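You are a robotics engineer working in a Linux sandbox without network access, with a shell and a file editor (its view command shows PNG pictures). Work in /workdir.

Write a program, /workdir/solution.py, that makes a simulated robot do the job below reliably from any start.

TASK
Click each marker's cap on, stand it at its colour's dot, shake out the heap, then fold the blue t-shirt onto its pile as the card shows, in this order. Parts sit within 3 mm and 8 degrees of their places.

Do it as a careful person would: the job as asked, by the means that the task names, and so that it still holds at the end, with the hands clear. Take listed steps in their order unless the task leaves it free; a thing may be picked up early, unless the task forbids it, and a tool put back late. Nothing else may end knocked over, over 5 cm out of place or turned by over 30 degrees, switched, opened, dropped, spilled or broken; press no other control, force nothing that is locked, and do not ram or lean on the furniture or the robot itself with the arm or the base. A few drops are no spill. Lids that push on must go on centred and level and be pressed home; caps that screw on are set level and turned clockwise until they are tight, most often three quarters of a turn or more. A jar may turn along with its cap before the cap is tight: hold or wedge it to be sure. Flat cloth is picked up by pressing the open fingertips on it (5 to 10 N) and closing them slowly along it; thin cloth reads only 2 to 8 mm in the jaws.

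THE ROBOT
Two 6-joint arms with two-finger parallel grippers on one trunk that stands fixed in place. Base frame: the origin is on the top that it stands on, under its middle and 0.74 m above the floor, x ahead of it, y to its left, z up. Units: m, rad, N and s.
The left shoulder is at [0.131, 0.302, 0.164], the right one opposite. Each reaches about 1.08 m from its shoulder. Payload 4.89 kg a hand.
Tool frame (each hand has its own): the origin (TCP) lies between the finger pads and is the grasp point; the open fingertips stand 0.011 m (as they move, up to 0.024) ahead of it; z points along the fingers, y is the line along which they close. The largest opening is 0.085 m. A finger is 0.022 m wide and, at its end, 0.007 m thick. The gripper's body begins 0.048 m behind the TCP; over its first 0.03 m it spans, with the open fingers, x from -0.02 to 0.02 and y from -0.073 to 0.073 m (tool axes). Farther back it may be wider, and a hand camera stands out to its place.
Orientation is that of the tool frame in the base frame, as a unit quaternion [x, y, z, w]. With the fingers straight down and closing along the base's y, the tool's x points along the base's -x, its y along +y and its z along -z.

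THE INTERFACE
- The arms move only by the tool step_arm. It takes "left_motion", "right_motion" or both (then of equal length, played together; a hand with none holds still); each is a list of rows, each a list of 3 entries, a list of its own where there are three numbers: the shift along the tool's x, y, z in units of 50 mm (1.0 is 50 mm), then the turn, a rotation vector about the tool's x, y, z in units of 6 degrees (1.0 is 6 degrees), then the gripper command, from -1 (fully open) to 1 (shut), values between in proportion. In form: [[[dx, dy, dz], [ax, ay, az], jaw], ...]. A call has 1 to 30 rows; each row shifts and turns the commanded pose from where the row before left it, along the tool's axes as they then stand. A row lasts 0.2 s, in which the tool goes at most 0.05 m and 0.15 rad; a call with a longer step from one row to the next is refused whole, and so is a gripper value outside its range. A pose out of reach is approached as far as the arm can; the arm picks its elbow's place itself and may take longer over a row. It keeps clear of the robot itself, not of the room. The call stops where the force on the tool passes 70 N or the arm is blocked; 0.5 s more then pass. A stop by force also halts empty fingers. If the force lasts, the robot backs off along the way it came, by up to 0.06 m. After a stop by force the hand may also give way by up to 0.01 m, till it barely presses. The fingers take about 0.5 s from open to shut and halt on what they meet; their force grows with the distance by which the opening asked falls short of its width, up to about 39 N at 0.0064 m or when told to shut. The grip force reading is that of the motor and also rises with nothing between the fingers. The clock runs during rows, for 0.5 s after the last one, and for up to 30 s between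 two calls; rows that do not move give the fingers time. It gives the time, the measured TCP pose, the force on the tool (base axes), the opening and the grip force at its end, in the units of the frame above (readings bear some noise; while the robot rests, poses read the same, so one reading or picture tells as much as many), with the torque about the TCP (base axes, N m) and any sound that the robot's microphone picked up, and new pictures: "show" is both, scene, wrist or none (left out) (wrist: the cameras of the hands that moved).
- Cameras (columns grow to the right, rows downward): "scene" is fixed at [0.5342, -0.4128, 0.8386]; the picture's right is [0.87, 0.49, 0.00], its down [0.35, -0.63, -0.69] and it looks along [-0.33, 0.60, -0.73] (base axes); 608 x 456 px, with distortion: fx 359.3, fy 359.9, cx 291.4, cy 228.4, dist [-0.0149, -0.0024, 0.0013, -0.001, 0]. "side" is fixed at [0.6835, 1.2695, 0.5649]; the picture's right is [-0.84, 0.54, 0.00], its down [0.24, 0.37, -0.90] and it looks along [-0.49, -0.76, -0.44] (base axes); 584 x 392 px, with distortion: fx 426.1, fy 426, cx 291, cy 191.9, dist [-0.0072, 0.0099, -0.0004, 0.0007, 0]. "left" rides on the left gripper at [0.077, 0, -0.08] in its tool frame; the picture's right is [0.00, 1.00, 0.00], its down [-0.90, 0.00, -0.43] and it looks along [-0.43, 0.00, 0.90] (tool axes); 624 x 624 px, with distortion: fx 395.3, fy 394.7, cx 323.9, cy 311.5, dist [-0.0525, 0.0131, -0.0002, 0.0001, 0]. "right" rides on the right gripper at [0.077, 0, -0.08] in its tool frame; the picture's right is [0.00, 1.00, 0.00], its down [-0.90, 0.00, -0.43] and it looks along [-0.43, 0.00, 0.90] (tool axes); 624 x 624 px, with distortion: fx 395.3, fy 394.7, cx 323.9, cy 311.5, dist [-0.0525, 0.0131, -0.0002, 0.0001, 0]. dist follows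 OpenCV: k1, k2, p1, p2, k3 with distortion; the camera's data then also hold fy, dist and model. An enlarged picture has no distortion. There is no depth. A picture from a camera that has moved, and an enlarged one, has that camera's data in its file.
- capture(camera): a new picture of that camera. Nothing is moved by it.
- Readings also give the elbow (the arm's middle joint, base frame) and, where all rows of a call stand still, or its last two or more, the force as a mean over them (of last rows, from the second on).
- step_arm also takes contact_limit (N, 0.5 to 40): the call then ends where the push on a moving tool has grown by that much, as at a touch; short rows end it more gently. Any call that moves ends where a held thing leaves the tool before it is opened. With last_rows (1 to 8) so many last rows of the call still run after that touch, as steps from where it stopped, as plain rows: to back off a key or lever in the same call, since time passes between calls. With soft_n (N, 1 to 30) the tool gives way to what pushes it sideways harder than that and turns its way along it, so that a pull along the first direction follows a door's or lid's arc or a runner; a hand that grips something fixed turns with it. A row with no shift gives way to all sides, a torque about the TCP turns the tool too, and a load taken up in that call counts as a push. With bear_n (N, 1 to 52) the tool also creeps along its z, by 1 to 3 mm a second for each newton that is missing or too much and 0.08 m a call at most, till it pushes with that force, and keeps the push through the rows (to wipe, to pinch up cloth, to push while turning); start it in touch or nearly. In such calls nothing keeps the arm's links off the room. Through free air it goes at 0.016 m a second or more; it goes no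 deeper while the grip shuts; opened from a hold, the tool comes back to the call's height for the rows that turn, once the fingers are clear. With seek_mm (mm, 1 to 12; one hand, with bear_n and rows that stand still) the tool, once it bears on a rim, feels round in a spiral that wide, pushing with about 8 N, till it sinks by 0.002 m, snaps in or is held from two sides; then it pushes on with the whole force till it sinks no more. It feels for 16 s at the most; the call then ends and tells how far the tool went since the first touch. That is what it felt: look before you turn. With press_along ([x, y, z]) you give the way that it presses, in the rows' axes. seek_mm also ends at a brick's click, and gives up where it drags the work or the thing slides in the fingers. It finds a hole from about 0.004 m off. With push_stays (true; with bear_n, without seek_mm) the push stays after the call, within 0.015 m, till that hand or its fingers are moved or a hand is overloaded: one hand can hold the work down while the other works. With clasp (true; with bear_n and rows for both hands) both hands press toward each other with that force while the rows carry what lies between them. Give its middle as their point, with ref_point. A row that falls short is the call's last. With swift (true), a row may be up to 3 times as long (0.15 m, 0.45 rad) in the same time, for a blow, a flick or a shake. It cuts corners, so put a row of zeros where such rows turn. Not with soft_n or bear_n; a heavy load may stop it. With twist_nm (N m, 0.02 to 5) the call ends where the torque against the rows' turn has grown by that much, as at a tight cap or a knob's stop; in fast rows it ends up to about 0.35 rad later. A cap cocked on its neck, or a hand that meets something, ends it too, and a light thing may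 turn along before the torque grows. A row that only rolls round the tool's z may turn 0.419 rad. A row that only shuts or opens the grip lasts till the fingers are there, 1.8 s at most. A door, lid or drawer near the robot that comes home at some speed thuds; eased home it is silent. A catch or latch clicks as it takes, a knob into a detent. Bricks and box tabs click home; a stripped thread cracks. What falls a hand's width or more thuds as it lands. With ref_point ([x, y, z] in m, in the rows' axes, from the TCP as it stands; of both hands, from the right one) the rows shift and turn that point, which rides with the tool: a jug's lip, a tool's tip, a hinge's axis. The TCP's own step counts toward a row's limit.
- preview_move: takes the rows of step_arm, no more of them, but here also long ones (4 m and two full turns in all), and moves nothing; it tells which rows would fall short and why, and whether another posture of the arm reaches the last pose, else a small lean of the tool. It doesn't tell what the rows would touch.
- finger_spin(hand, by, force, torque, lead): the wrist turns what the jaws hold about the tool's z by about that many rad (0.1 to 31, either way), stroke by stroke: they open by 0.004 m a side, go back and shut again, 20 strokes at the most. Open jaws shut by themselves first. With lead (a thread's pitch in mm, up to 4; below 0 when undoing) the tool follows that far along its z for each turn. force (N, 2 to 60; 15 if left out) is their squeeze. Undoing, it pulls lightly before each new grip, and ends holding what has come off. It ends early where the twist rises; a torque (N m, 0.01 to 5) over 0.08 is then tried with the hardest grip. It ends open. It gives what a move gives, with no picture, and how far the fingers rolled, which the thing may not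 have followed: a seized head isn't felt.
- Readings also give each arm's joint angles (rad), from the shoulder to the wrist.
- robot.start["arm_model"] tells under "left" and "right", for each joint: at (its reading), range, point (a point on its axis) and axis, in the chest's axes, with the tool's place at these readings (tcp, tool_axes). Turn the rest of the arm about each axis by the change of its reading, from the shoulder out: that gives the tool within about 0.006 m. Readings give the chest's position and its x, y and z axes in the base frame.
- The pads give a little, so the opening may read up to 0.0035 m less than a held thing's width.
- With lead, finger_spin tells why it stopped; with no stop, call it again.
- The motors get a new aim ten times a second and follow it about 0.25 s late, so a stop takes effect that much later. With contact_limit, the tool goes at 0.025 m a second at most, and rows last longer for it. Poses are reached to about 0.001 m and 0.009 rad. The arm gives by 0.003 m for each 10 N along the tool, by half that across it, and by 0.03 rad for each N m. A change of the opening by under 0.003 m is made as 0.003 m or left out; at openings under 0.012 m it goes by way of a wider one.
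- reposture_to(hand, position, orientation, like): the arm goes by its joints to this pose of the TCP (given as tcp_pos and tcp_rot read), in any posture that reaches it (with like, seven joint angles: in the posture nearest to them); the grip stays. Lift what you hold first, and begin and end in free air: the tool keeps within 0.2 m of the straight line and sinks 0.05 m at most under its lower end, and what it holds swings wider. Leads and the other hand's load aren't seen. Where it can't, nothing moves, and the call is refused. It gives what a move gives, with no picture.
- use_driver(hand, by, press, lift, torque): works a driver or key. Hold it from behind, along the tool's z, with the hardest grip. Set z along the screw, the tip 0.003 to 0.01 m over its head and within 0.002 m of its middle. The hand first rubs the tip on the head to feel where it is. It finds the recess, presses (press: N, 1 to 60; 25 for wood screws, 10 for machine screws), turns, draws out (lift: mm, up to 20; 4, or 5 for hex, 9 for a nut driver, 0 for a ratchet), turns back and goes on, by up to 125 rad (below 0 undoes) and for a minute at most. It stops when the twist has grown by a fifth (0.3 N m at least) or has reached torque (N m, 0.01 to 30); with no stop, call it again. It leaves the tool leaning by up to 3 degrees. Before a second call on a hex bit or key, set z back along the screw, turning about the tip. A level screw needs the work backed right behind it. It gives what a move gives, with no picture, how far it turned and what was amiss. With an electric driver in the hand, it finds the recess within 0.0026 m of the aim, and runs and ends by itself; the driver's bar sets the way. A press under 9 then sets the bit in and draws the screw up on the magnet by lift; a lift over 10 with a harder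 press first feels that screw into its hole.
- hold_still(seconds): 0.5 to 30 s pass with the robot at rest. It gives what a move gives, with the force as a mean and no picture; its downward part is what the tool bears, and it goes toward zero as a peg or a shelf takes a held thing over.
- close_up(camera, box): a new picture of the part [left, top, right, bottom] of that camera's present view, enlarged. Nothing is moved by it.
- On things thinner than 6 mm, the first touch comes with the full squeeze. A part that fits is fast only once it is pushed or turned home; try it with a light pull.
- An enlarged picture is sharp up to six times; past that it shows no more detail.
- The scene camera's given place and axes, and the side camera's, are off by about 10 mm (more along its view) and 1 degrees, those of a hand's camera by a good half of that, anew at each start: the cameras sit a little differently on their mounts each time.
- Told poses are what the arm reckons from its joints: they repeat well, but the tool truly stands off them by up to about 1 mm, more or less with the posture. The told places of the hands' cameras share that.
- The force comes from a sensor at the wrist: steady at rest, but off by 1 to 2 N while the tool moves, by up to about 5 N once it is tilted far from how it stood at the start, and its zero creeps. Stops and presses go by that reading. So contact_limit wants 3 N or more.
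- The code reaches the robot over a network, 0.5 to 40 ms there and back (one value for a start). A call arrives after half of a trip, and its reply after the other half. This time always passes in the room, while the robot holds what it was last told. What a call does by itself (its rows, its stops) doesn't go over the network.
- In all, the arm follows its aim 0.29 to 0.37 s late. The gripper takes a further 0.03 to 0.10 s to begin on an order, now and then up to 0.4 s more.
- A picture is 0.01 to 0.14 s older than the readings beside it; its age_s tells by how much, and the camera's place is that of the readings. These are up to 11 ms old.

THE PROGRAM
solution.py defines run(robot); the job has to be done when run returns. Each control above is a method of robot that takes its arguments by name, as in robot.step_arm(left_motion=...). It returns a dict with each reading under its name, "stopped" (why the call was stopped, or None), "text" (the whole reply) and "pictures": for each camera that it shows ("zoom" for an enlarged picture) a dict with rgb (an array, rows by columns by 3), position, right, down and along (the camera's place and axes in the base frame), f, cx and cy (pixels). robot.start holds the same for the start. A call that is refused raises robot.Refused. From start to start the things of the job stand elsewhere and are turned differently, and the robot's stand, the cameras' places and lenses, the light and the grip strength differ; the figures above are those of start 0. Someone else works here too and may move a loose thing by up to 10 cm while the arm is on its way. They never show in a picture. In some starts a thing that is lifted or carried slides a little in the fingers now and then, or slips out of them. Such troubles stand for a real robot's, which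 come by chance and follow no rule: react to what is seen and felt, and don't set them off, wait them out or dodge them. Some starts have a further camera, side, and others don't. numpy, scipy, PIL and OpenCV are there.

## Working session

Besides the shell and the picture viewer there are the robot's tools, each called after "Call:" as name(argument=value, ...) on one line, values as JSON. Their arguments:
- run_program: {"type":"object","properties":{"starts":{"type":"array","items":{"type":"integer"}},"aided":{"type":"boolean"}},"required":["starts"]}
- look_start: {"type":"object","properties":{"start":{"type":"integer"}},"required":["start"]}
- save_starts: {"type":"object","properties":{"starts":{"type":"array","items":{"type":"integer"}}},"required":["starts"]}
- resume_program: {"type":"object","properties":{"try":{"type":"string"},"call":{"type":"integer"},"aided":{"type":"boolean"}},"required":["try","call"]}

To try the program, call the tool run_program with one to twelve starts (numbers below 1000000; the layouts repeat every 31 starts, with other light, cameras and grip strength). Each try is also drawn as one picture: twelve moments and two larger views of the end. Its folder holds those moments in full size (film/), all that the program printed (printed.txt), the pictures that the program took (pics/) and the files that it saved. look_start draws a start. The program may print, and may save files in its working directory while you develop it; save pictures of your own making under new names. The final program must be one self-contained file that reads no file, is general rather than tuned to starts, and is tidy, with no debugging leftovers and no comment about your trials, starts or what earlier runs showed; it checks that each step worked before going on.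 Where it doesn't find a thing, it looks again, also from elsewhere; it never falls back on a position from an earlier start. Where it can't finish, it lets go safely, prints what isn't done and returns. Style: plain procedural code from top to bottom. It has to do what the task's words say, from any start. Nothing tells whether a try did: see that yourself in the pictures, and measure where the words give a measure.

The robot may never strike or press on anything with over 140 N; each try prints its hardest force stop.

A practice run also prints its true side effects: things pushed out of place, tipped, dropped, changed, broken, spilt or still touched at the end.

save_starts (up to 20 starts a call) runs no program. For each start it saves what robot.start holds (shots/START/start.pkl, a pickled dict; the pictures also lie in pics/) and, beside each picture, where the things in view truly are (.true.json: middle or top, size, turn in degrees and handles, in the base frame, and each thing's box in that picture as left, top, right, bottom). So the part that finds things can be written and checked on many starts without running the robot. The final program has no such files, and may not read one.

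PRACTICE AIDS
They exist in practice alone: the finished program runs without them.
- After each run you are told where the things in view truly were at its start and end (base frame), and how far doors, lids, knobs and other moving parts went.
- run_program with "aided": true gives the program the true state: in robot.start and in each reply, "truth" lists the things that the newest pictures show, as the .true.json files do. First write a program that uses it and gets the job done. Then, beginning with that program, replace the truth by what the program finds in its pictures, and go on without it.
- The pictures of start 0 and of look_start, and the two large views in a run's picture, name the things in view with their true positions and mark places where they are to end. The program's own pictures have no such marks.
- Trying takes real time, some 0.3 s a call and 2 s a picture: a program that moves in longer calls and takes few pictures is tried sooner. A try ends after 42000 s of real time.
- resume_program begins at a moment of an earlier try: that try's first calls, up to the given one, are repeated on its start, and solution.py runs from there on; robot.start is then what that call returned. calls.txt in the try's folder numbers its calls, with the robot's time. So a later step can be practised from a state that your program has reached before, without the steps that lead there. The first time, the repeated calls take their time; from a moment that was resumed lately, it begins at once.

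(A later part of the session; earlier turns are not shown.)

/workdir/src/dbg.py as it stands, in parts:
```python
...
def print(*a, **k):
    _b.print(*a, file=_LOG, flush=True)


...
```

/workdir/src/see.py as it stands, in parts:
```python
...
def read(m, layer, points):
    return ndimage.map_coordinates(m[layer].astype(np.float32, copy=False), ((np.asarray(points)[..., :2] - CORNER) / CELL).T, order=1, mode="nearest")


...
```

View /workdir/tmp/a.png

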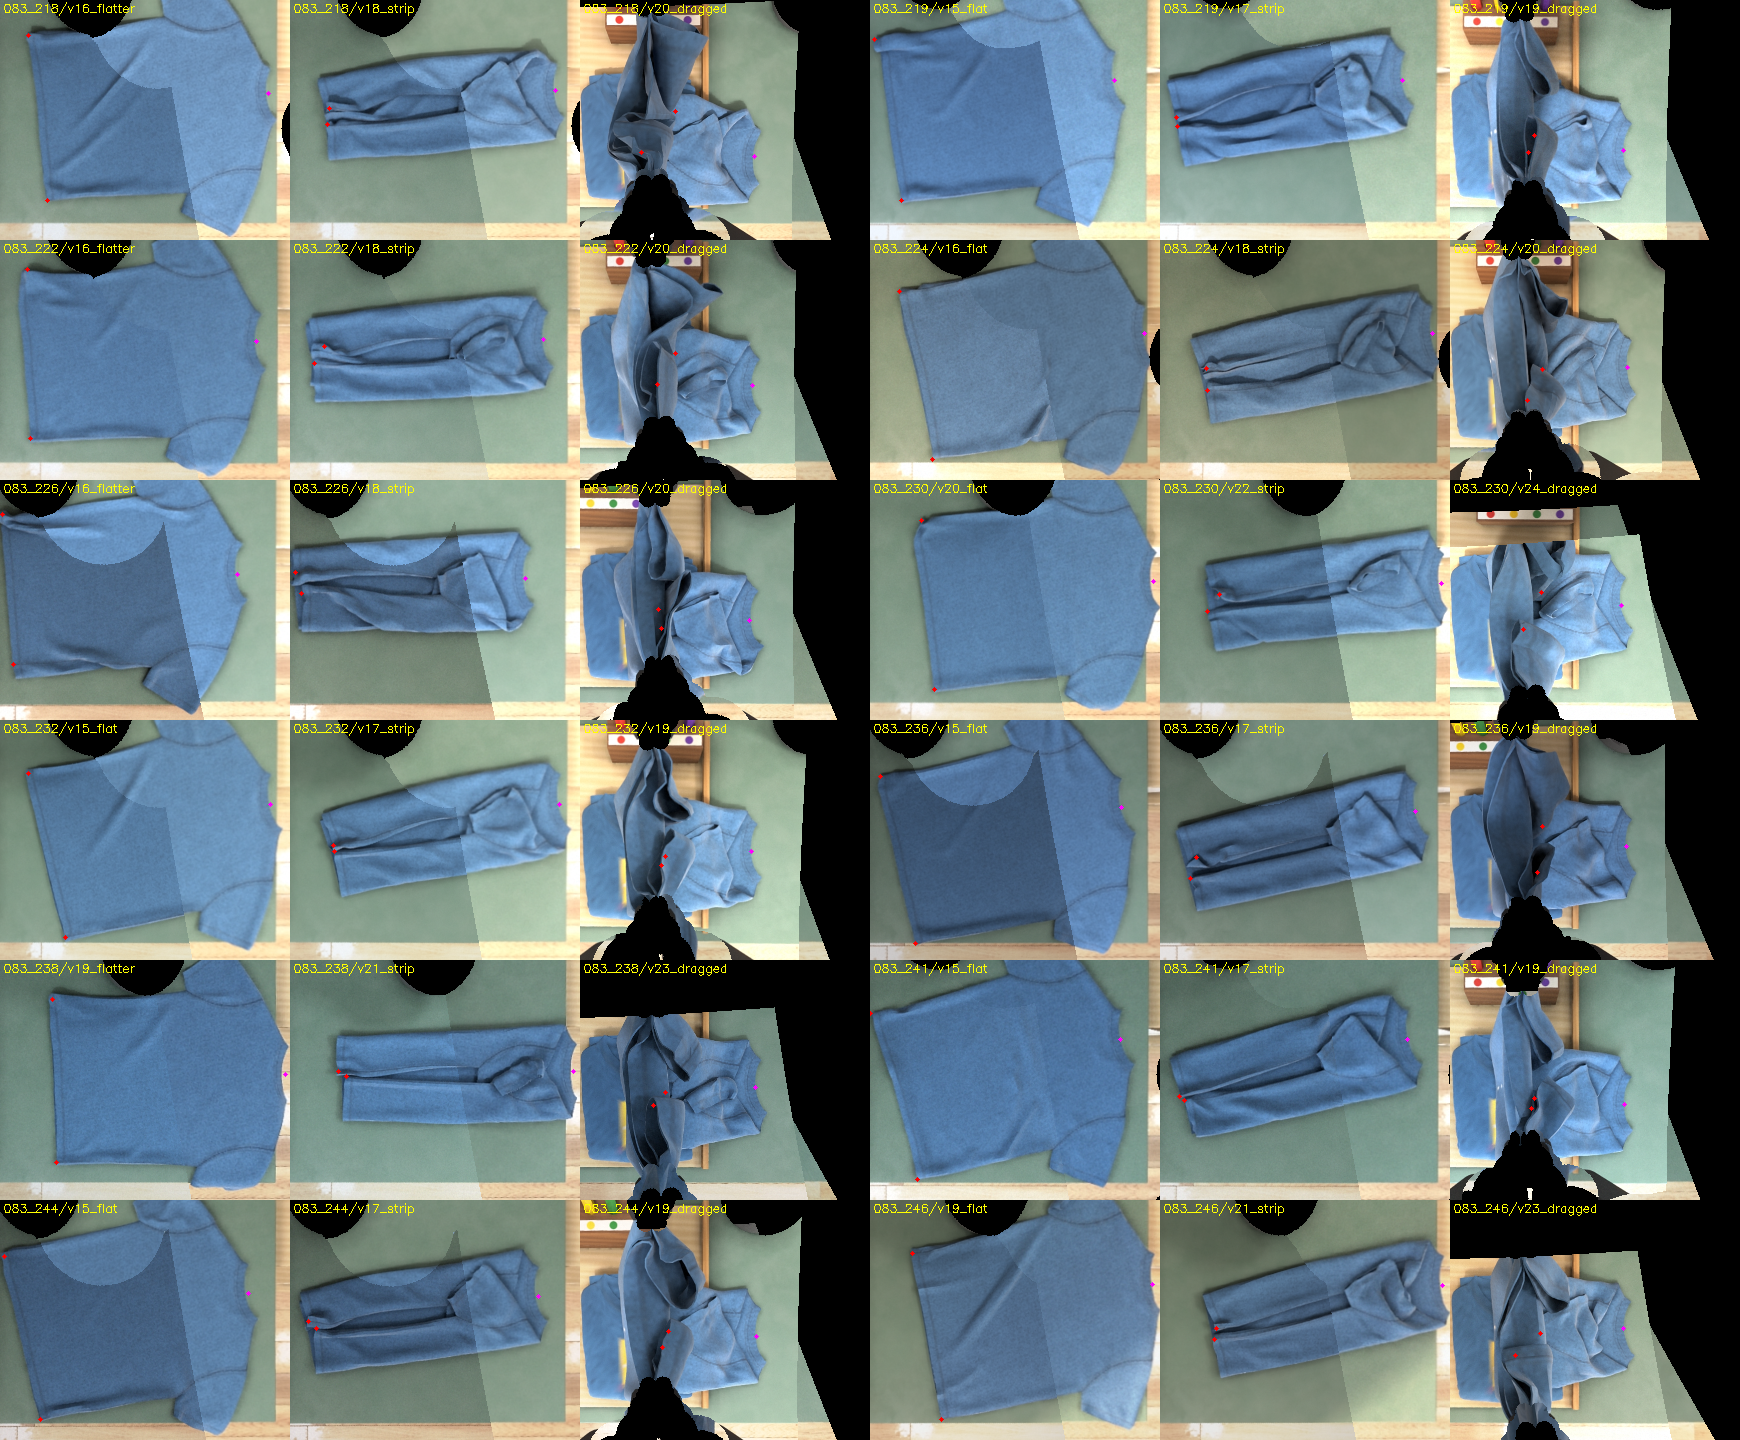

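```bash
cd /workdir && cat > t89.py <<'E'
import sys,glob,re,numpy as np
rows=[]
for dr in sorted(glob.glob('runs/0[5-9]*')):
    try: log=open(dr+'/log.txt').read()
    except: continue
    for part in re.split(r'\n\[strip\]',log)[1:]:
        if '\ncollar ' not in part: continue
        a,b=part.split('\ncollar ',1)
        P=re.findall(r'\[pinch (.*?) cost.*?w([\d.]+) \|.*?w([\d.]+)',a)
        col=[float(x) for x in re.findall(r'-?\d+\.\d*(?:e-?\d+)?',b.split('\n')[0])]
        chk=re.search(r'check 1 \[(.*?)\]',a); no=re.search(r'\nneck off (.*)',b)
        nums=[float(x) for x in re.findall(r'-?\d+\.\d*(?:e-?\d+)?',no[1])] if no else []
        lie=[float(x) for x in chk[1].split()] if chk else [0,0,0]
        print(dr[5:].replace('start','').ljust(8),f"d {col[1]*1e3:+.0f} ang {col[2]:.0f} lie {lie[0]:.2f} {lie[2]*57.3:.0f} skew",f"{nums[4]*1e3:.0f}" if len(nums)>4 else '-',' '.join(f"r{float(p[2])*1e4:.0f}/l{float(p[1])*1e4:.0f}" for p in P))
E
python t89.py | paste - - | column -t -s$'\t' | tail -50
```

```text
bash: column: command not found
```

```bash
cd /workdir && ls && wc -l src/*.py && cat t89.py && python t89.py
```

```text
__pycache__
all.py
all2.py
aside.py
both.py
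both2.py
cal.py
cal2.py
cal3.py
chk.py
dev.sh
dry.py
dry2.py
dry3.py
dry4.py
dry5.py
drym.py
e79.py
e_.py
ed.py
fake.py
feas.py
feas2.py
feas3.py
final.py
geo.py
lg.sh
lg2.py
lgm.py
meet.py
mk.sh
off.py
pics
pile.py
ptop.py
reach2.py
reach3.py
rep.py
runs
shots
solution.py
src
start0
stats.py
t1.py
t10.py
t11.py
t2.py
t20.py
t21.py
t22.py
t23.py
t24.py
t25.py
t26.py
t27.py
t3.py
t30.py
t31.py
t32.py
t33.py
t34.py
t35.py
t36.py
t4.py
t40.py
t41.py
t42.py
t5.py
t50.py
t51.py
t52.py
t53.py
t54.py
t55.py
t56.py
t57.py
t58.py
t59.py
t6.py
t60.py
t61.py
t62.py
t63.py
t64.py
t65.py
t66.py
t67.py
t68.py
t69.py
t7.py
t70.py
t71.py
t72.py
t73.py
t74.py
t75.py
t76.py
t77.py
t78.py
t79.py
t8.py
t80.py
t81.py
t82.py
t83.py
t84.py
t85.py
t86.py
t87.py
t88.py
t89.py
t9.py
tm.py
tmp
tools.py
top.py
trace.py
tsee.py
vis.py
    14 src/b1.py
    30 src/b2.py
    87 src/b3.py
    27 src/b4.py
    28 src/b5.py
   155 src/base.py
    64 src/c1.py
   110 src/cam.py
   186 src/cloth.py
   149 src/cloth_v1.py
   186 src/cloth_v10.py
   123 src/cloth_v2.py
   146 src/cloth_v3.py
   148 src/cloth_v4.py
   156 src/cloth_v5.py
   156 src/cloth_v6.py
   166 src/cloth_v7.py
   166 src/cloth_v8.py
   184 src/cloth_v9.py
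   184 src/dbg.py
    33 src/e1.py
    24 src/e2.py
    51 src/e3.py
    37 src/e4.py
    31 src/e5.py
    45 src/e6.py
    89 src/e7.py
    51 src/e8.py
    64 src/e9.py
    71 src/f1.py
    34 src/f2.py
    34 src/f3.py
   151 src/fold.py
   159 src/fold_v1.py
    88 src/g1.py
    91 src/g2.py
    55 src/g3.py
    14 src/g4.py
    52 src/g5.py
    84 src/g6.py
    65 src/g7.py
   117 src/h1.py
   187 src/kin.py
    67 src/kin_old.py
   125 src/kin_v1.py
   166 src/kin_v2.py
   182 src/kin_v3.py
   185 src/kin_v4.py
    13 src/m1.py
    35 src/main.py
   500 src/markers.py
   296 src/markers_v1.py
   460 src/markers_v2.py
   484 src/markers_v3.py
    20 src/q1.py
   102 src/rods.py
    96 src/rods_v1.py
    96 src/rods_v2.py
   155 src/see.py
   138 src/see_v1.py
   139 src/see_v2.py
   142 src/see_v3.py
   479 src/shirt.py
   284 src/shirt_v1.py
   302 src/shirt_v2.py
   328 src/shirt_v3.py
   396 src/shirt_v4.py
   405 src/shirt_v5.py
   435 src/shirt_v6.py
   449 src/shirt_v7.py
   471 src/shirt_v8.py
   477 src/shirt_v9.py
    20 src/x1.py
    18 src/x2.py
    52 src/x3.py
    48 src/x4.py
   134 src/x5.py
    17 src/y1.py
    17 src/y2.py
    39 src/y3.py
    92 src/z1.py
    52 src/z2.py
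    35 src/z3.py
 12043 total
import sys,glob,re,numpy as np
rows=[]
for dr in sorted(glob.glob('runs/0[5-9]*')):
    try: log=open(dr+'/log.txt').read()
    except: continue
    for part in re.split(r'\n\[strip\]',log)[1:]:
        if '\ncollar ' not in part: continue
        a,b=part.split('\ncollar ',1)
        P=re.findall(r'\[pinch (.*?) cost.*?w([\d.]+) \|.*?w([\d.]+)',a)
        col=[float(x) for x in re.findall(r'-?\d+\.\d*(?:e-?\d+)?',b.split('\n')[0])]
        chk=re.search(r'check 1 \[(.*?)\]',a); no=re.search(r'\nneck off (.*)',b)
        nums=[float(x) for x in re.findall(r'-?\d+\.\d*(?:e-?\d+)?',no[1])] if no else []
        lie=[float(x) for x in chk[1].split()] if chk else [0,0,0]
        print(dr[5:].replace('start','').ljust(8),f"d {col[1]*1e3:+.0f} ang {col[2]:.0f} lie {lie[0]:.2f} {lie[2]*57.3:.0f} skew",f"{nums[4]*1e3:.0f}" if len(nums)>4 else '-',' '.join(f"r{float(p[2])*1e4:.0f}/l{float(p[1])*1e4:.0f}" for p in P))
069_0    d -22 ang 97 lie 0.36 103 skew -1 r55/l44
069_15   d -16 ang 97 lie 0.35 101 skew 3 r57/l39
069_5    d +2 ang 93 lie 0.35 103 skew -1 r59/l53
069_7    d +2 ang 93 lie 0.35 104 skew -2 r28/l32
070_11   d -13 ang 92 lie 0.35 106 skew -2 r65/l36
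070_16   d -10 ang 95 lie 0.36 104 skew -4 r30/l33
070_2    d -18 ang 97 lie 0.40 104 skew 2 r59/l67
070_21   d -7 ang 95 lie 0.32 96 skew 2 r24/l28 r60/l28
070_23   d -22 ang 95 lie 0.37 107 skew -2 r68/l60
070_25   d -28 ang 97 lie 0.33 96 skew 1 r43/l49
073_12   d -19 ang 91 lie 0.38 104 skew -1 r19/l28 r59/l28
073_13   d -10 ang 97 lie 0.37 98 skew 2 r32/l49
073_27   d -31 ang 95 lie 0.34 101 skew 1 r59/l26
073_29   d +26 ang 87 lie 0.32 97 skew 1 r43/l23 r43/l49
073_3    d +5 ang 93 lie 0.35 99 skew -4 r29/l41
073_30   d +14 ang 91 lie 0.35 107 skew -2 r69/l33
073_4    d -40 ang 95 lie 0.35 101 skew 2 r71/l68
077_63   d -10 ang 93 lie 0.35 100 skew -3 r60/l29
077_64   d -27 ang 94 lie 0.38 94 skew -0 r70/l45
077_67   d +17 ang 95 lie 0.33 99 skew -1 r51/l55
077_69   d -4 ang 95 lie 0.34 98 skew 0 r57/l60
077_70   d -18 ang 97 lie 0.35 101 skew -4 r72/l47
077_73   d -25 ang 94 lie 0.37 100 skew -1 r53/l59
077_80   d -1 ang 93 lie 0.35 103 skew -3 r49/l32
078_107  d +23 ang 91 lie 0.35 94 skew 4 r28/l19 r28/l31
078_108  d -36 ang 97 lie 0.35 99 skew -0 r23/l36 r48/l36
078_109  d +10 ang 90 lie 0.35 99 skew 5 r33/l19 r33/l33
078_81   d -10 ang 92 lie 0.34 103 skew -0 r53/l63
078_82   d -21 ang 95 lie 0.34 99 skew 1 r24/l19 r24/l29 r65/l29
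078_90   d +11 ang 91 lie 0.35 100 skew 1 r53/l21 r53/l57
078_99   d +26 ang 90 lie 0.33 99 skew 6 r27/l24 r27/l53
079_125  d +11 ang 93 lie 0.35 98 skew -2 r47/l40
079_126  d +21 ang 83 lie 0.39 105 skew -5 r49/l20 r49/l40
079_127  d +31 ang 87 lie 0.38 105 skew 0 r53/l23 r53/l23 r53/l44
079_128  d +5 ang 92 lie 0.34 99 skew -1 r47/l40
079_133  d -25 ang 94 lie 0.34 103 skew -0 r44/l44
079_135  d -19 ang 95 lie 0.32 99 skew 1 r25/l55
079_136  d -7 ang 93 lie 0.39 104 skew 8 r56/l28
079_137  d -10 ang 95 lie 0.34 110 skew 2 r72/l56
079_146  d +19 ang 90 lie 0.34 103 skew 0 r51/l19 r51/l29
079_153  d -4 ang 94 lie 0.34 96 skew 1 r60/l56
081_155  d -10 ang 95 lie 0.35 103 skew 2 r55/l47
081_155  d -16 ang 95 lie 0.35 103 skew 2 r59/l27
081_157  d +2 ang 90 lie 0.39 103 skew 1 r23/l23 r40/l43
081_159  d -34 ang 95 lie 0.33 99 skew -1 r48/l32
081_163  d -13 ang 95 lie 0.30 99 skew 1 r56/l71
081_164  d +11 ang 94 lie 0.33 102 skew 1 r53/l36
081_165  d -16 ang 96 lie 0.33 102 skew 0 r43/l52
081_166  d +8 ang 91 lie 0.32 98 skew -3 r56/l64
081_168  d -1 ang 92 lie 0.34 96 skew -0 r30/l30
081_169  d -25 ang 95 lie 0.32 97 skew 5 r63/l36
081_174  d -16 ang 94 lie 0.32 98 skew 1 r44/l56
081_176  d -10 ang 95 lie 0.34 100 skew 3 r65/l30
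081_184  d -6 ang 95 lie 0.32 98 skew 6 r63/l48
083_218  d +37 ang 86 lie 0.31 96 skew 2 r52/l19 r52/l22 r52/l44
083_219  d +23 ang 91 lie 0.36 101 skew 2 r53/l24 r53/l32
083_222  d +17 ang 91 lie 0.31 95 skew 0 r28/l25
083_224  d -16 ang 95 lie 0.35 102 skew 4 r35/l27
083_226  d +12 ang 97 lie 0.29 92 skew 7 r60/l64
083_230  d -30 ang 99 lie 0.32 97 skew 1 r23/l43 r52/l43
083_232  d -16 ang 94 lie 0.34 102 skew 3 r59/l47
083_236  d -22 ang 96 lie 0.37 103 skew 3 r32/l52
083_238  d -22 ang 97 lie 0.31 92 skew 7 r31/l64
083_241  d +8 ang 92 lie 0.40 105 skew 5 r56/l48
083_244  d -4 ang 95 lie 0.33 99 skew 2 r59/l59
083_246  d -19 ang 93 lie 0.34 103 skew -0 r35/l29
```

```bash
cd /workdir && cat src/cloth.py
```

```text
FILM = set()  #D
LAYER = 0.0008
LEANS = np.array([(heading, tilt) for heading in range(0, 360, 20) for tilt in (-30, -15, 0, 15, 30, 45, 58)], float)


def fingers_at(point, R, width=0.0):
    """The tool's place at which the lowest edge of the fingertips is at the point."""
    return np.array(point, float) - R[..., 2] * tip_ahead(width) + R[..., 0] * 0.011 * np.clip(R[..., 2:, 0] / 0.25, -1, 1)


def tip_of(hand):
    p, R = pose(hand)
    return p - fingers_at(np.zeros(3), R, opening(hand))


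def lean_of(hand):
    R = pose(hand)[1]
    return np.array([math.atan2(-R[0, 1], R[1, 1]) / DEG + 180, math.asin(R[2, 0]) / DEG])


def options(hand, point, leans, sway):
    """The poses with these leans that bring the fingertips to the point and leave the arm room."""
    R = sway @ Rot.from_euler("ZY", leans * [1, -1], degrees=True).as_matrix() @ tool()
    p = fingers_at(point, R)
    roll, margin, spheres = arm(hand, p, R)
    table = {"p": p, "R": R, "roll": roll, "spheres": spheres, "free": gaps(margin, spheres), "lean": leans}
    return {key: column[table["free"] > 0.003] for key, column in table.items()}


def cramp(gap):
    return (np.maximum(0.03 - gap, 0) / 0.012) ** 4


def plan(given, closing=None, slant=0.0, spacing=0.09):
    """Legs of tool poses that take each hand's fingertips along its track, with room for both arms. A track's points are (x, y, z)
    or (x, y, z, degrees by which the hand has turned). The hands go on from where they are; or, given the ways in which their fingers
    should close at the second point, they begin at the first."""
    tracks = {h: np.array([np.r_[point, 0][:4] for point in [tip_of(h)] * (closing is None) + list(t)]) for h, t in given.items()}
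    lengths = np.max([np.linalg.norm(np.diff(t, axis=0) * [1, 1, 1, 0.002], axis=1) for t in tracks.values()], axis=0)
    marks = np.r_[0, np.cumsum(np.maximum(np.ceil(lengths / spacing), 1))].astype(int)
    points = {h: np.transpose([np.interp(np.arange(marks[-1] + 1), marks, column) for column in t.T]) for h, t in tracks.items()}
    stages, total = [], 0
    for k in range(marks[-1] + 1):
        stage, cost = {}, {}
        for hand in HANDS:
            if hand not in tracks or (k == 0 and closing is None):
                p, R = pose(hand)
                roll, _, spheres = arm(hand, p[None], R[None])
                stage[hand] = {"p": p[None], "R": R[None], "roll": roll, "spheres": spheres, "free": np.ones(1), "lean": lean_of(hand)[None], "turned": 0}
            else:
                first = lean_of(hand)[0] if closing is None else math.atan2(closing[hand][1], closing[hand][0]) / DEG + 90
                sway = spin(np.cross(Z, closing[hand]), slant) if closing and k <= marks[1] else np.eye(3)
                stage[hand] = options(hand, points[hand][k, :3], LEANS + [first + points[hand][k, 3], 0], sway) | {"turned": points[hand][k, 3]}
            if not len(stage[hand]["p"]):
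                raise Stuck("an arm can't reach the shirt")
            cost[hand] = cramp(stage[hand]["free"]) + 0.3 * (stage[hand]["lean"][:, 1] / 30) ** 2
            if hand in tracks and k > 0:
                cost[hand] = cost[hand] + 8 * np.sin((stage[hand]["lean"][:, 0] - first - points[hand][k, 3]) * DEG) ** 2
            if k == marks[1] and hand in (closing or ()):
                cost[hand] = cost[hand] + 2 * (stage[hand]["lean"][:, 1] / 30) ** 2 + 20 * np.cross(stage[hand]["R"][:, :, 1], closing[hand])[:, 2] ** 2
        gap = np.array([apart(spheres, stage["right"]["spheres"]) for spheres in stage["left"]["spheres"]])
        here = cost["left"][:, None] + cost["right"] + cramp(gap) + 1e6 * (gap < 0.003) * (k > 0 or closing is not None)
        for hand in HANDS * (k > 0):
            now, before = stage[hand], stages[-1][hand]
            change = np.abs((now["lean"] - before["lean"][:, None] - [now["turned"] - before["turned"], 0] + 180) % 360 - 180) / [20, 15]
            jump = (change.max(-1) > 1.6) | (np.abs(now["roll"] - before["roll"][:, None]) > 2)
            ways = total[:, None, :] + (2 * (change ** 2).sum(-1) + 1e6 * jump)[:, :, None]
            now["from"], total = ways.argmin(0).T, ways.min(0).T
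        total = total + here
        stages.append(stage)
    i, j = np.unravel_index(total.argmin(), total.shape)
    poses = []
    for stage in stages[::-1]:
        poses.insert(0, {h: (stage[h]["p"][n], stage[h]["R"][n]) for h, n in zip(HANDS, (i, j))})
        if "from" in stage["left"]:
            j = stage["right"]["from"][i, j]
            i = stage["left"]["from"][j, i]
    between = [arm(h, *stacked([q for a, b in zip(poses, poses[1:]) for q in line(a[h], b[h], 3)]))[2] for h in HANDS]
    if spacing > 0.04 and (total.min() >= 1e6 or apart(*between).min() < 0.003):
        return plan(given, closing, slant, 0.03)
    if total.min() >= 1e6:
        raise Stuck("the arms have no room for a move with the shirt")
    S["plan cost"] = total.min()  #D
    return [[{h: stop[h] for h in tracks} for stop in poses[a:b]] for a, b in zip(np.r_[0, marks[:-1] + 1], marks + 1)][closing is None:]


def follow(legs, step=0.048, **kw):
    """Plays planned legs with the shirt in hand."""
    reply = go(*sum(legs, []), step=step, **kw)
    if any(opening(h) < LAYER for h in legs[0][0]):
        raise Stuck("the shirt slipped out of the fingers")
    return reply


def stroked(track, stroke):
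    """The track with two more points: to stroke the edge flat once it is let go, and to rise from it."""
    end = np.r_[track[-1], 0][:4]
    return list(track) + [end + np.r_[stroke, 0], end + np.r_[stroke + 0.07 * Z, 0]]


def lay(legs, step, width=0.028):
    """Carries the shirt along all but the last two legs, opens the fingers and goes on along those."""
    *carry, stroke, rise = legs
    follow(carry, step)
    film("over", FILM)  #D
    FILM and truth("over")  #D
    opened = {h: (0.7 * p + 0.3 * stroke[-1][h][0], R, width) for h, (p, R) in carry[-1][-1].items()}
    go(opened | {"rows": 3}, stroke[-1] | {"step": 0.012}, *rise)


def press(poses, width, push):
    """Lowers the open fingertips to these poses and presses them on the cloth."""
    go(*({h: (p + 0.011 / R[2, 2] * R[:, 2] + above * Z, R, width) for h, (p, R) in poses.items()} | {"step": step} for above, step in [(0.016, 0.035), (0, 0.009)]))
    unloaded, short = {h: force(h) for h in poses}, list(poses)
    for _ in range(3):
        go({h: pose(h) for h in short} | {"rows": 3}, bear_n=push)
        print("press", *[f"{h[0]} {(unloaded[h] - force(h)) @ pose(h)[1][:, 2]:.1f} {tip_of(h)[2]:.4f}" for h in short])  #D
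        short = [h for h in short if (unloaded[h] - force(h)) @ pose(h)[1][:, 2] < 0.55 * push]
        if not short:
            break


def slide(moves):
    """Presses on the cloth and draws it along the table; each hand has its spot, its shift and the way along which its fingers stand."""
    tracks = {h: [spot + 0.07 * Z, spot, spot + shift, spot + shift + 0.05 * Z] for h, (spot, shift, _) in moves.items()}
    hover, down, _, rise = plan(tracks, {h: way for h, (_, _, way) in moves.items()})
    approach({h: (p, R, 0.02) for h, (p, R) in hover[0].items()})
    press(down[-1], 0.02, 7)
    go({h: (pose(h)[0] + shift, pose(h)[1]) for h, (_, shift, _) in moves.items()}, step=0.006, bear_n=7)
    say("slide " + " ".join(f"{h[0]}{lean_of(h).round()} {moves[h][1][:2]}" for h in moves))  #D
    go({h: (pose(h)[0] + 0.015 * Z, pose(h)[1]) for h in moves}, *rise)


def gather(poses, width):
    """Presses the fingertips on the cloth and closes them along it."""
    press(poses, width, 10)
    go(*({h: (*pose(h), gap) for h in poses} for gap in np.r_[np.linspace(width, 0.015, 4)[1:], 0, 0]), bear_n=10)


def sweep_up(poses, width, closing):
    """Pins a thick edge with the inner fingers while the outer ones skim along and sweep it up; for that the hands lean more as they close."""
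    def closed_to(gap, above=0.0):
        lean, stop = min(0.0098 / (gap + 0.007), 0.27), {}
        for hand, (p, R) in poses.items():
            out = closing[hand]
            tips = p - fingers_at(np.zeros(3), R) - (width - gap) / 2 * out + (above + (gap / 2 + 0.007) * lean) * Z
            R = spin(np.cross(Z, out), lean + R[2, 1] * np.sign(R[:, 1] @ out)) @ R
            stop[hand] = fingers_at(tips, R, gap), R, gap * (gap > 0.01)
        return stop

    go(closed_to(width, 0.025), closed_to(width) | {"step": 0.009})
    say("on")  #D
    film("on", FILM & set(closing))  #D
    go(*map(closed_to, np.r_[np.linspace(width, 0.015, 8)[1:], 0.007, 0.007]), bear_n=10)
    film("took", FILM & set(closing))  #D


def pinch(tracks, closing, width=0.028, layers=2):
    """Pinches so many layers at the cloth's edge, at the first point of each hand's track, and farther in if it gets too few.
    The fingers close along the given ways out of the cloth. Gives the legs that are planned from there on."""
    hover, down, *legs = plan({h: [t[0] + 0.07 * Z] + t for h, t in tracks.items()}, closing, (layers > 2) * layers / 60)
    approach({h: (p, R, width) for h, (p, R) in hover[0].items()})
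    for farther in (0, 0.004, 0.009):
        poses = {h: (down[-1][h][0] - farther * out, down[-1][h][1]) for h, out in closing.items()}
        if farther:
            release(0.02, closing)
        if layers > 4:
            sweep_up(poses, width, closing)
        else:
            gather(poses, width + farther)
        say("pinch " + " ".join(f"{h[0]}{lean_of(h).round()}" for h in tracks) + f" cost {S['plan cost']:.0f}")  #D
        closing = {h: out for h, out in closing.items() if opening(h) < (0.65 * layers + 0.4) * LAYER}
        if not closing:
            return legs
    raise Stuck("the fingers didn't get hold of the shirt")


def release(width, hands):
    go({h: (*pose(h), width) for h in hands} | {"rows": 3}, {h: (pose(h)[0] + 0.05 * (tip_of(h)[2] < 0.12) * Z, pose(h)[1]) for h in hands} | {"step": 0.026})


def shake(hands, size, n):
    now = {h: pose(h) for h in hands}
    follow([[{h: (p - Z * down, R) for h, (p, R) in now.items()} for down in [size, 0] * n + [0, 0]]], step=0.14, swift=True)
```

```bash
cd /workdir && sed -n 1,250p src/shirt.py
```

```text
NECK, GRIP_LINE, ABOUT_AHEAD = 0.476, 0.398, range(75, 130, 5)
FOOT, PILE, PILE_HALF = ARM_BASE * [1, -1, 0], vec(0.35, 0.081, 0.05), np.array([0.122, 0.1075])
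# The way of the hands that lay the folded shirt down: toward the collars from the pile's middle, and above the pile's top.
LAYING = [(-0.143, 0.24), (-0.143, 0.185), (-0.081, 0.157), (-0.002, 0.096), (0.056, 0.021)]
# Seconds after which the shirt isn't shaken out anew, and after which nothing more is tried with it.
PATIENCE = 1100, 1500


def inspect(z=0.003):
    """The shirt on the table, seen by both hands' cameras; None if it isn't there."""
    approach({"left": lookout("left", vec(0.31, 0.53, 0) + S["shift"], 0.62, (270, 300, 240, 330), rest()), "right": (*rest(), OPEN)})
    views = [glance("left")]
    approach({"left": ASIDE, "right": lookout("right", vec(0.31, 0.38, 0) + S["shift"], 0.48, (100, 120, 80, 140), ASIDE)})
    views.append(glance("right"))
    keep(S.get("tag", "table"), views)  #D
    return cloth_map(views, z)


def pile_view(z, distance, heading, tilt):
    middle = at(PILE + S["shift"] + S["pile moved"], z)
    approach({"left": ASIDE, "right": lookout("right", middle, distance, heading + np.array([0, 20, -20, 40]), ASIDE, (tilt, tilt + 10, tilt + 25))})
    return glance("right", False)


def inspect_pile(z):
    """The pile, and what lies on it, from straight above."""
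    views = [pile_view(PILE[2], 0.40, 120, 15)]
    keep("pile" if z > 0.05 else "bare", views)  #D
    m = cloth_map(views, z, (-np.inf, boxes()[0, 1, 1] + 0.03))
    if m is None:
        raise Stuck("the pile isn't found")
    return m


def find_pile():
    """The pile's middle, the way in which its collars point and where its print lies."""
    m = inspect_pile(0.047)
    (x, y), _, angle = cv2.minAreaRect((m["points"] * 1000).astype(np.float32))
    S["pile"], S["print"] = vec(x / 1000, y / 1000, (135 + (angle + 45) % 90) * DEG), find_print(m)
    S["pile moved"] = at(S["pile"] - PILE - S["shift"], 0)
    print("pile", S["pile moved"], S["pile"][2] / DEG, _, in_shirt(S["pile"], S["print"]))  #D


def pile_top():
    """A grid of points on the top of the pile, in rows from its folds to its collars."""
    views = [pile_view(0.06, 0.33, heading, tilt) for heading, tilt in [(105, 25), (135, 8), (180, 25)]]
    keep("stereo", views)  #D
    grid = on_shirt(S["pile"], *np.mgrid[-0.10:0.10:0.001, -0.08:0.08:0.001])
    return grid + relief(views, grid)[..., None] * Z


def ways(lie):
    """The directions up the shirt and to its right."""
    return flat(lie[2]), flat(lie[2] - math.pi / 2)


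def in_reach(spot):
    """The nearest spot that is on the table and far enough from the left arm's foot."""
    off_foot = at(spot - FOOT, 0)
    return np.minimum(spot + unit(off_foot) * max(0.128 - np.linalg.norm(off_foot), 0), at(S["table"][1] - 0.012, 0))


def edge_at(m, point, way, depth=0.007):
    """The spot so deep inside the shirt's outline on a line through the point, on the side to which the way leads."""
    points = at(point, 0) + np.arange(-0.06, 0.06, 0.001)[:, None] * way
    inside = np.flatnonzero(read(m, "outside", points) < 0)
    return points[inside.max(initial=0)] - depth * way


def corner_at(m, point, way, within):
    """The point of the shirt near this one that lies farthest along a way."""
    near = m["points"][np.linalg.norm(m["points"] - point[:2], axis=1) < within]
    if not len(near):
        raise Stuck("the shirt's corner isn't where it should be")
    return at(near[(near @ way[:2]).argmax()], 0)


def end_hold(m, end):
    """A spot just inside this end of the shirt, and the way out from it."""
    out = unit(end - at(m["points"][np.linalg.norm(m["points"] - end[:2], axis=1) < 0.035].mean(0), 0) + 1e-4 * X)
    return in_reach(end - 0.008 * out), out


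def hem_hold(m, lie, side):
    up, out = ways(lie)[0], side * ways(lie)[1]
    return in_reach(edge_at(m, corner_at(m, on_shirt(lie, 0, 0.17 * side), out - up, 0.1) + 0.016 * up, out))


def cuff_hold(m, lie, side, u):
    """A spot on the cuff, so far up the shirt, and the way out from it."""
    out = on_shirt((0, 0, lie[2]), -0.575, 0.818 * side)
    return in_reach(edge_at(m, on_shirt(lie, u, side * (0.21 + 0.7 * (u - 0.268))), out)), out


def sleeve_hold(m, lie, side):
    """A spot on the sleeve's upper edge, from which the opposite hem corner hangs lowest, and the way out from it."""
    out = on_shirt((0, 0, lie[2]), 0.84, 0.54 * side)
    return in_reach(edge_at(m, on_shirt(lie, 0.385, 0.2 * side), out, 0.01)), out


def clear_of_shoulder(spots):
    """The shift along the table that brings these spots out from under the left shoulder."""
    return max(0.0, *(0.3 - spot[0] for spot in spots)) * X + 0.05 * Z


def hanging_length():
    """How far the shirt hangs down from the left hand."""
    top = tip_of("left")
    approach({"right": lookout("right", at(top, 0.3), 0.5, (90, 75, 105), None, (80, 70, 60))})
    v = glance("right")
    keep("hang", [v])  #D
    heights, across = np.arange(top[2] - 0.15, 0.03, -0.004), unit(np.cross(top - v["place"], Z))
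    grid = at(top, 0) + heights[:, None, None] * Z + np.arange(-0.16, 0.16, 0.004)[:, None] * across
    labels, count = ndimage.label(ndimage.binary_opening(is_blue(warp(v, grid)) & (warp(v, grid, v["hidden"]) == 0), iterations=2))
    if not count:
        raise Stuck("the shirt doesn't hang from the hand")
    return top[2] - heights[(labels == 1 + np.bincount(labels.ravel())[1:].argmax()).any(1)].min()


def over_the_edge(span, z):
    edge, y = S["table"][1, 0], max(0.24, 0.26 + S["shift"][1])
    return {"right": vec(edge + 0.04, y, z), "left": vec(edge + 0.02, y + span, z)}


def stretch(span):
    """Draws the left hand so far from the right one, or till the shirt between them is taut, and gives the span that it leaves."""
    right = tip_of("right")
    way = unit(tip_of("left") - right)
    if follow(plan({"left": [right + span * way], "right": [right]}), step=0.004, contact_limit=3)["stopped"]:
        span = np.linalg.norm(tip_of("left") - right) - 0.015
        follow(plan({"left": [right + span * way], "right": [right]}))
    return span


def shake_out(spot, out):
    """Shakes the shirt from this spot, takes its lowest corner with the right hand, shakes it between both and draws it onto the table."""
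    edge, dy = S["table"][1, 0], max(S["shift"][1], 0)
    tail, way = vec(edge - 0.105, 0.30 + dy, 0), flat(110 * DEG)
    turn = ((125 - math.atan2(out[1], out[0]) / DEG + 180) % 360 - 180) * (spot[2] >= 0)
    free = spot + (clear_of_shoulder([spot]) if spot[1] < 0.65 else 0.05 * Z)
    approach({"right": (*rest(), OPEN)})
    turning = [np.r_[at((free + tail) / 2 + 0.07 * X, 0.6), turn / 2], np.r_[at(tail + 0.07 * way, 0.66), turn]]
    follow(pinch({"left": [spot, free, at(free, 0.3), *turning]}, {"left": out}, 0.03))
    print("turn", turn, lean_of("left"))  #D
    S["lifted"] = True
    for _ in range(2):
        shake(["left"], 0.10, 3)
        length = hanging_length()
        if length > 0.42:
            break
    drawn = min(0.40, length - 0.05)
    follow(plan({"left": [at(tail, length + 0.02), at(tail + 0.10 * way, length - 0.06), at(tail + drawn * way, length + 0.07 - drawn)]}))
    approach({"right": lookout("right", tail + 0.08 * way, 0.35, (90, 110, 70))})
    views = [glance("right")]
    keep("tail", views)  #D
    m = cloth_map(views, 0.005)
    if m is None:
        raise Stuck("the shirt's lower end isn't seen")
    spot, out = end_hold(m, corner_at(m, vec(1.35, tail[1], 0), -way, 1))
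    span = 0.087 + 0.69 * np.linalg.norm((tip_of("left") - spot)[:2]) + 0.9 * tip_of("left")[2]
    slack = over_the_edge(span - 0.04, 0.37)
    pinch({"right": [spot, at(spot, 0.22), slack["right"]]}, {"right": out})
    follow(plan({h: [at(tip_of(h), max(0.22, tip_of(h)[2] + 0.05)), slack[h]] for h in HANDS}))
    span = stretch(span)
    print("length", length, "span", span, force("left"), force("right"), lean_of("left"), lean_of("right"))  #D
    shake(HANDS, 0.09, 2)
    end = vec(edge - 0.18 + 0.27 * dy, 0.29 + 0.8 * dy, 0)
    rights = [over_the_edge(span, 0.14)["right"], at(end + 0.10 * X, 0.07), at(end, 0.012)]
    follow(plan({"right": rights, "left": [r + span * flat(angle * DEG) for r, angle in zip(rights, (93, 113, 134 + 45 * dy))]}))
    release(0.03, HANDS)


def from_rim(lie):
    """How far the spread shirt's hem keeps from the board's rim."""
    return on_shirt(lie, 0, np.array([-0.17, 0.17]))[:, 1].min() - boxes()[0, 1, 1]


def best_lie():
    """Where the spread shirt fits best between the board, the left arm's foot and the table's edges."""
    edge = outline([1, -1])[0]

    def space(lie):
        points = on_shirt(lie, *edge.T)
        x, y = S["table"][1] - points[:, :2].max(0)
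        foot = np.linalg.norm(points - FOOT, axis=1).min() - 0.075
        return min(foot, (x + 0.035) / 2, (y + 0.07) / 3, (from_rim(lie) - 0.005) / 2, 0.015) - 0.01 * lie[1]

    return max((vec(S["table"][1, 0] - 0.008 - 0.17 * math.sin(angle * DEG), y, angle * DEG) for angle in range(92, 108, 2) for y in np.arange(0.24, 0.42, 0.01)), key=space)


def drawing_in(span, right_angle, left_angle):
    """The tracks on which the hands draw the hanging shirt flat over the table's front edge; their turns count from these angles of the shirt."""
    goal, tracks = best_lie(), {h: [] for h in HANDS}
    out, angle, front, end = ways(goal)[1], goal[2] / DEG, over_the_edge(0, 0.37)["right"] + [0.05, 0.025, 0], on_shirt(goal, 0.014, -0.16)
    for point, along, slope, down in [(front, 93, 90, 0), (at(front, 0.14), 95, 90, 0), (at(end + 0.33 * out, 0.10), angle, 60, 0),
                                      (at(end + 0.2 * out, 0.06), angle, 25, 0), (at(end + 0.06 * out, 0.035), angle, 8, 0.55), (at(end, 0.007), angle, 0, 1)]:
        point[1] = min(point[1], max(S["table"][1, 1] - NECK, end[1]))
        ahead = 0.09 * down * (math.sin(slope * DEG) * Z - math.cos(slope * DEG) * out)
        tracks["right"].append(np.r_[point, along - right_angle])
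        tracks["left"].append(np.r_[point + (span - max(0.012, span - 0.366) * down) * unit(0.35 * flat(along * DEG) + ahead), along - left_angle + 35 * down])
    return {h: stroked(track, -0.03 * out) for h, track in tracks.items()}


def spread(m, lie, side):
    """Lifts the shirt by the hem corner and the sleeve of this side, shakes it and draws it flat. Taken by its outer side, it is turned over.
    The more it lay doubled, the wider it is stretched."""
    (cuff, off_cuff), hem, armpit = cuff_hold(m, lie, side, 0.345), hem_hold(m, lie, side), on_shirt(lie, *HALF_SHIRT[2] * [1, side])
    wide = np.interp(len(m["points"]) * CELL ** 2, [0.13, 0.16], [0.392, 0.373])
    span, free = min(np.linalg.norm(hem - armpit) + np.linalg.norm(cuff - armpit), 0.365), clear_of_shoulder([(hem + cuff) / 2])
    drawing = drawing_in(span, lie[2] / DEG, lie[2] / DEG - 35 * side)
    tracks = {h: [spot, spot + free, at(spot + free + 0.03 * X, 0.22)] + drawing[h] for h, spot in [("right", hem), ("left", cuff)]}
    follow(pinch(tracks, {"right": side * ways(lie)[1], "left": off_cuff})[:3])
    legs = plan(drawing_in(stretch(wide), 93, 93))
    print("span", span, np.linalg.norm(tip_of("left") - tip_of("right")), force("left"), force("right"), len(m["points"]) * CELL ** 2)  #D
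    shake(HANDS, 0.09, 2)
    lay(legs[1:], 0.048)


def smooth(m, lie):
    """Draws hem corners and shoulders that lie short of their places outward, which takes the pleats out, and draws the shirt off the board's rim."""
    (up, right), near = ways(lie), from_rim(lie)
    away = (0.03 - near) * (near < 0.012)
    for side in (1, -1):
        hem, seam, shoulder = np.maximum(read(m, "outside", on_shirt(lie, [0, 0.03, 0.455], np.array([0.14, 0.17, 0.115]) * side)), 0)
        shifts = {"right": seam * side * right + (away - hem) * up, "left": (away + 1.1 * shoulder) * up}
        ends = {"right": in_reach(on_shirt(lie, 0.022 + away - min(near, 0), 0.01 + 0.128 * side)), "left": in_reach(on_shirt(lie, 0.425 + away, 0.115 * side))}
        if max(hem, seam, shoulder, away) > 0.008:
            slide({h: (ends[h] - shifts[h], shifts[h], side * right) for h in HANDS})


def find_heap():
    """A spot by which to lift the shirt from the shelf beside the table, and the way out from it."""
    looks = [(vec(x, 0.95, -0.04) + S["shift"], heading) for x, heading in [(0.02, 200), (0.2, 160), (-0.1, 240)]]
    for _ in range(5):
        target, heading = looks.pop(0)
        approach({"left": lookout("left", target, 0.38, (heading, heading + 30, heading - 30), rest()), "right": (*rest(), OPEN)})
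        views = [glance("left")]
        keep("heap", views)  #D
        m = cloth_map(views, -0.03, (S["table"][1, 1], np.inf))
        if m and np.linalg.norm(m["points"].mean(0) - target[:2]) < 0.06:
            out = flat(S["dice"].uniform(188, 197) * DEG)
            return at(edge_at(m, at(m["points"].mean(0), 0) + 0.09 * out, out, 0.008), -0.04), out
        looks.insert(0 if m else len(looks), (at(m["points"].mean(0), -0.04) if m else target, heading))
    raise Stuck("the shirt isn't found")


def any_hold(m, heading):
    """A spot by which to lift the shirt, and the way out from it: its end toward the heading if it lies on the table,
```

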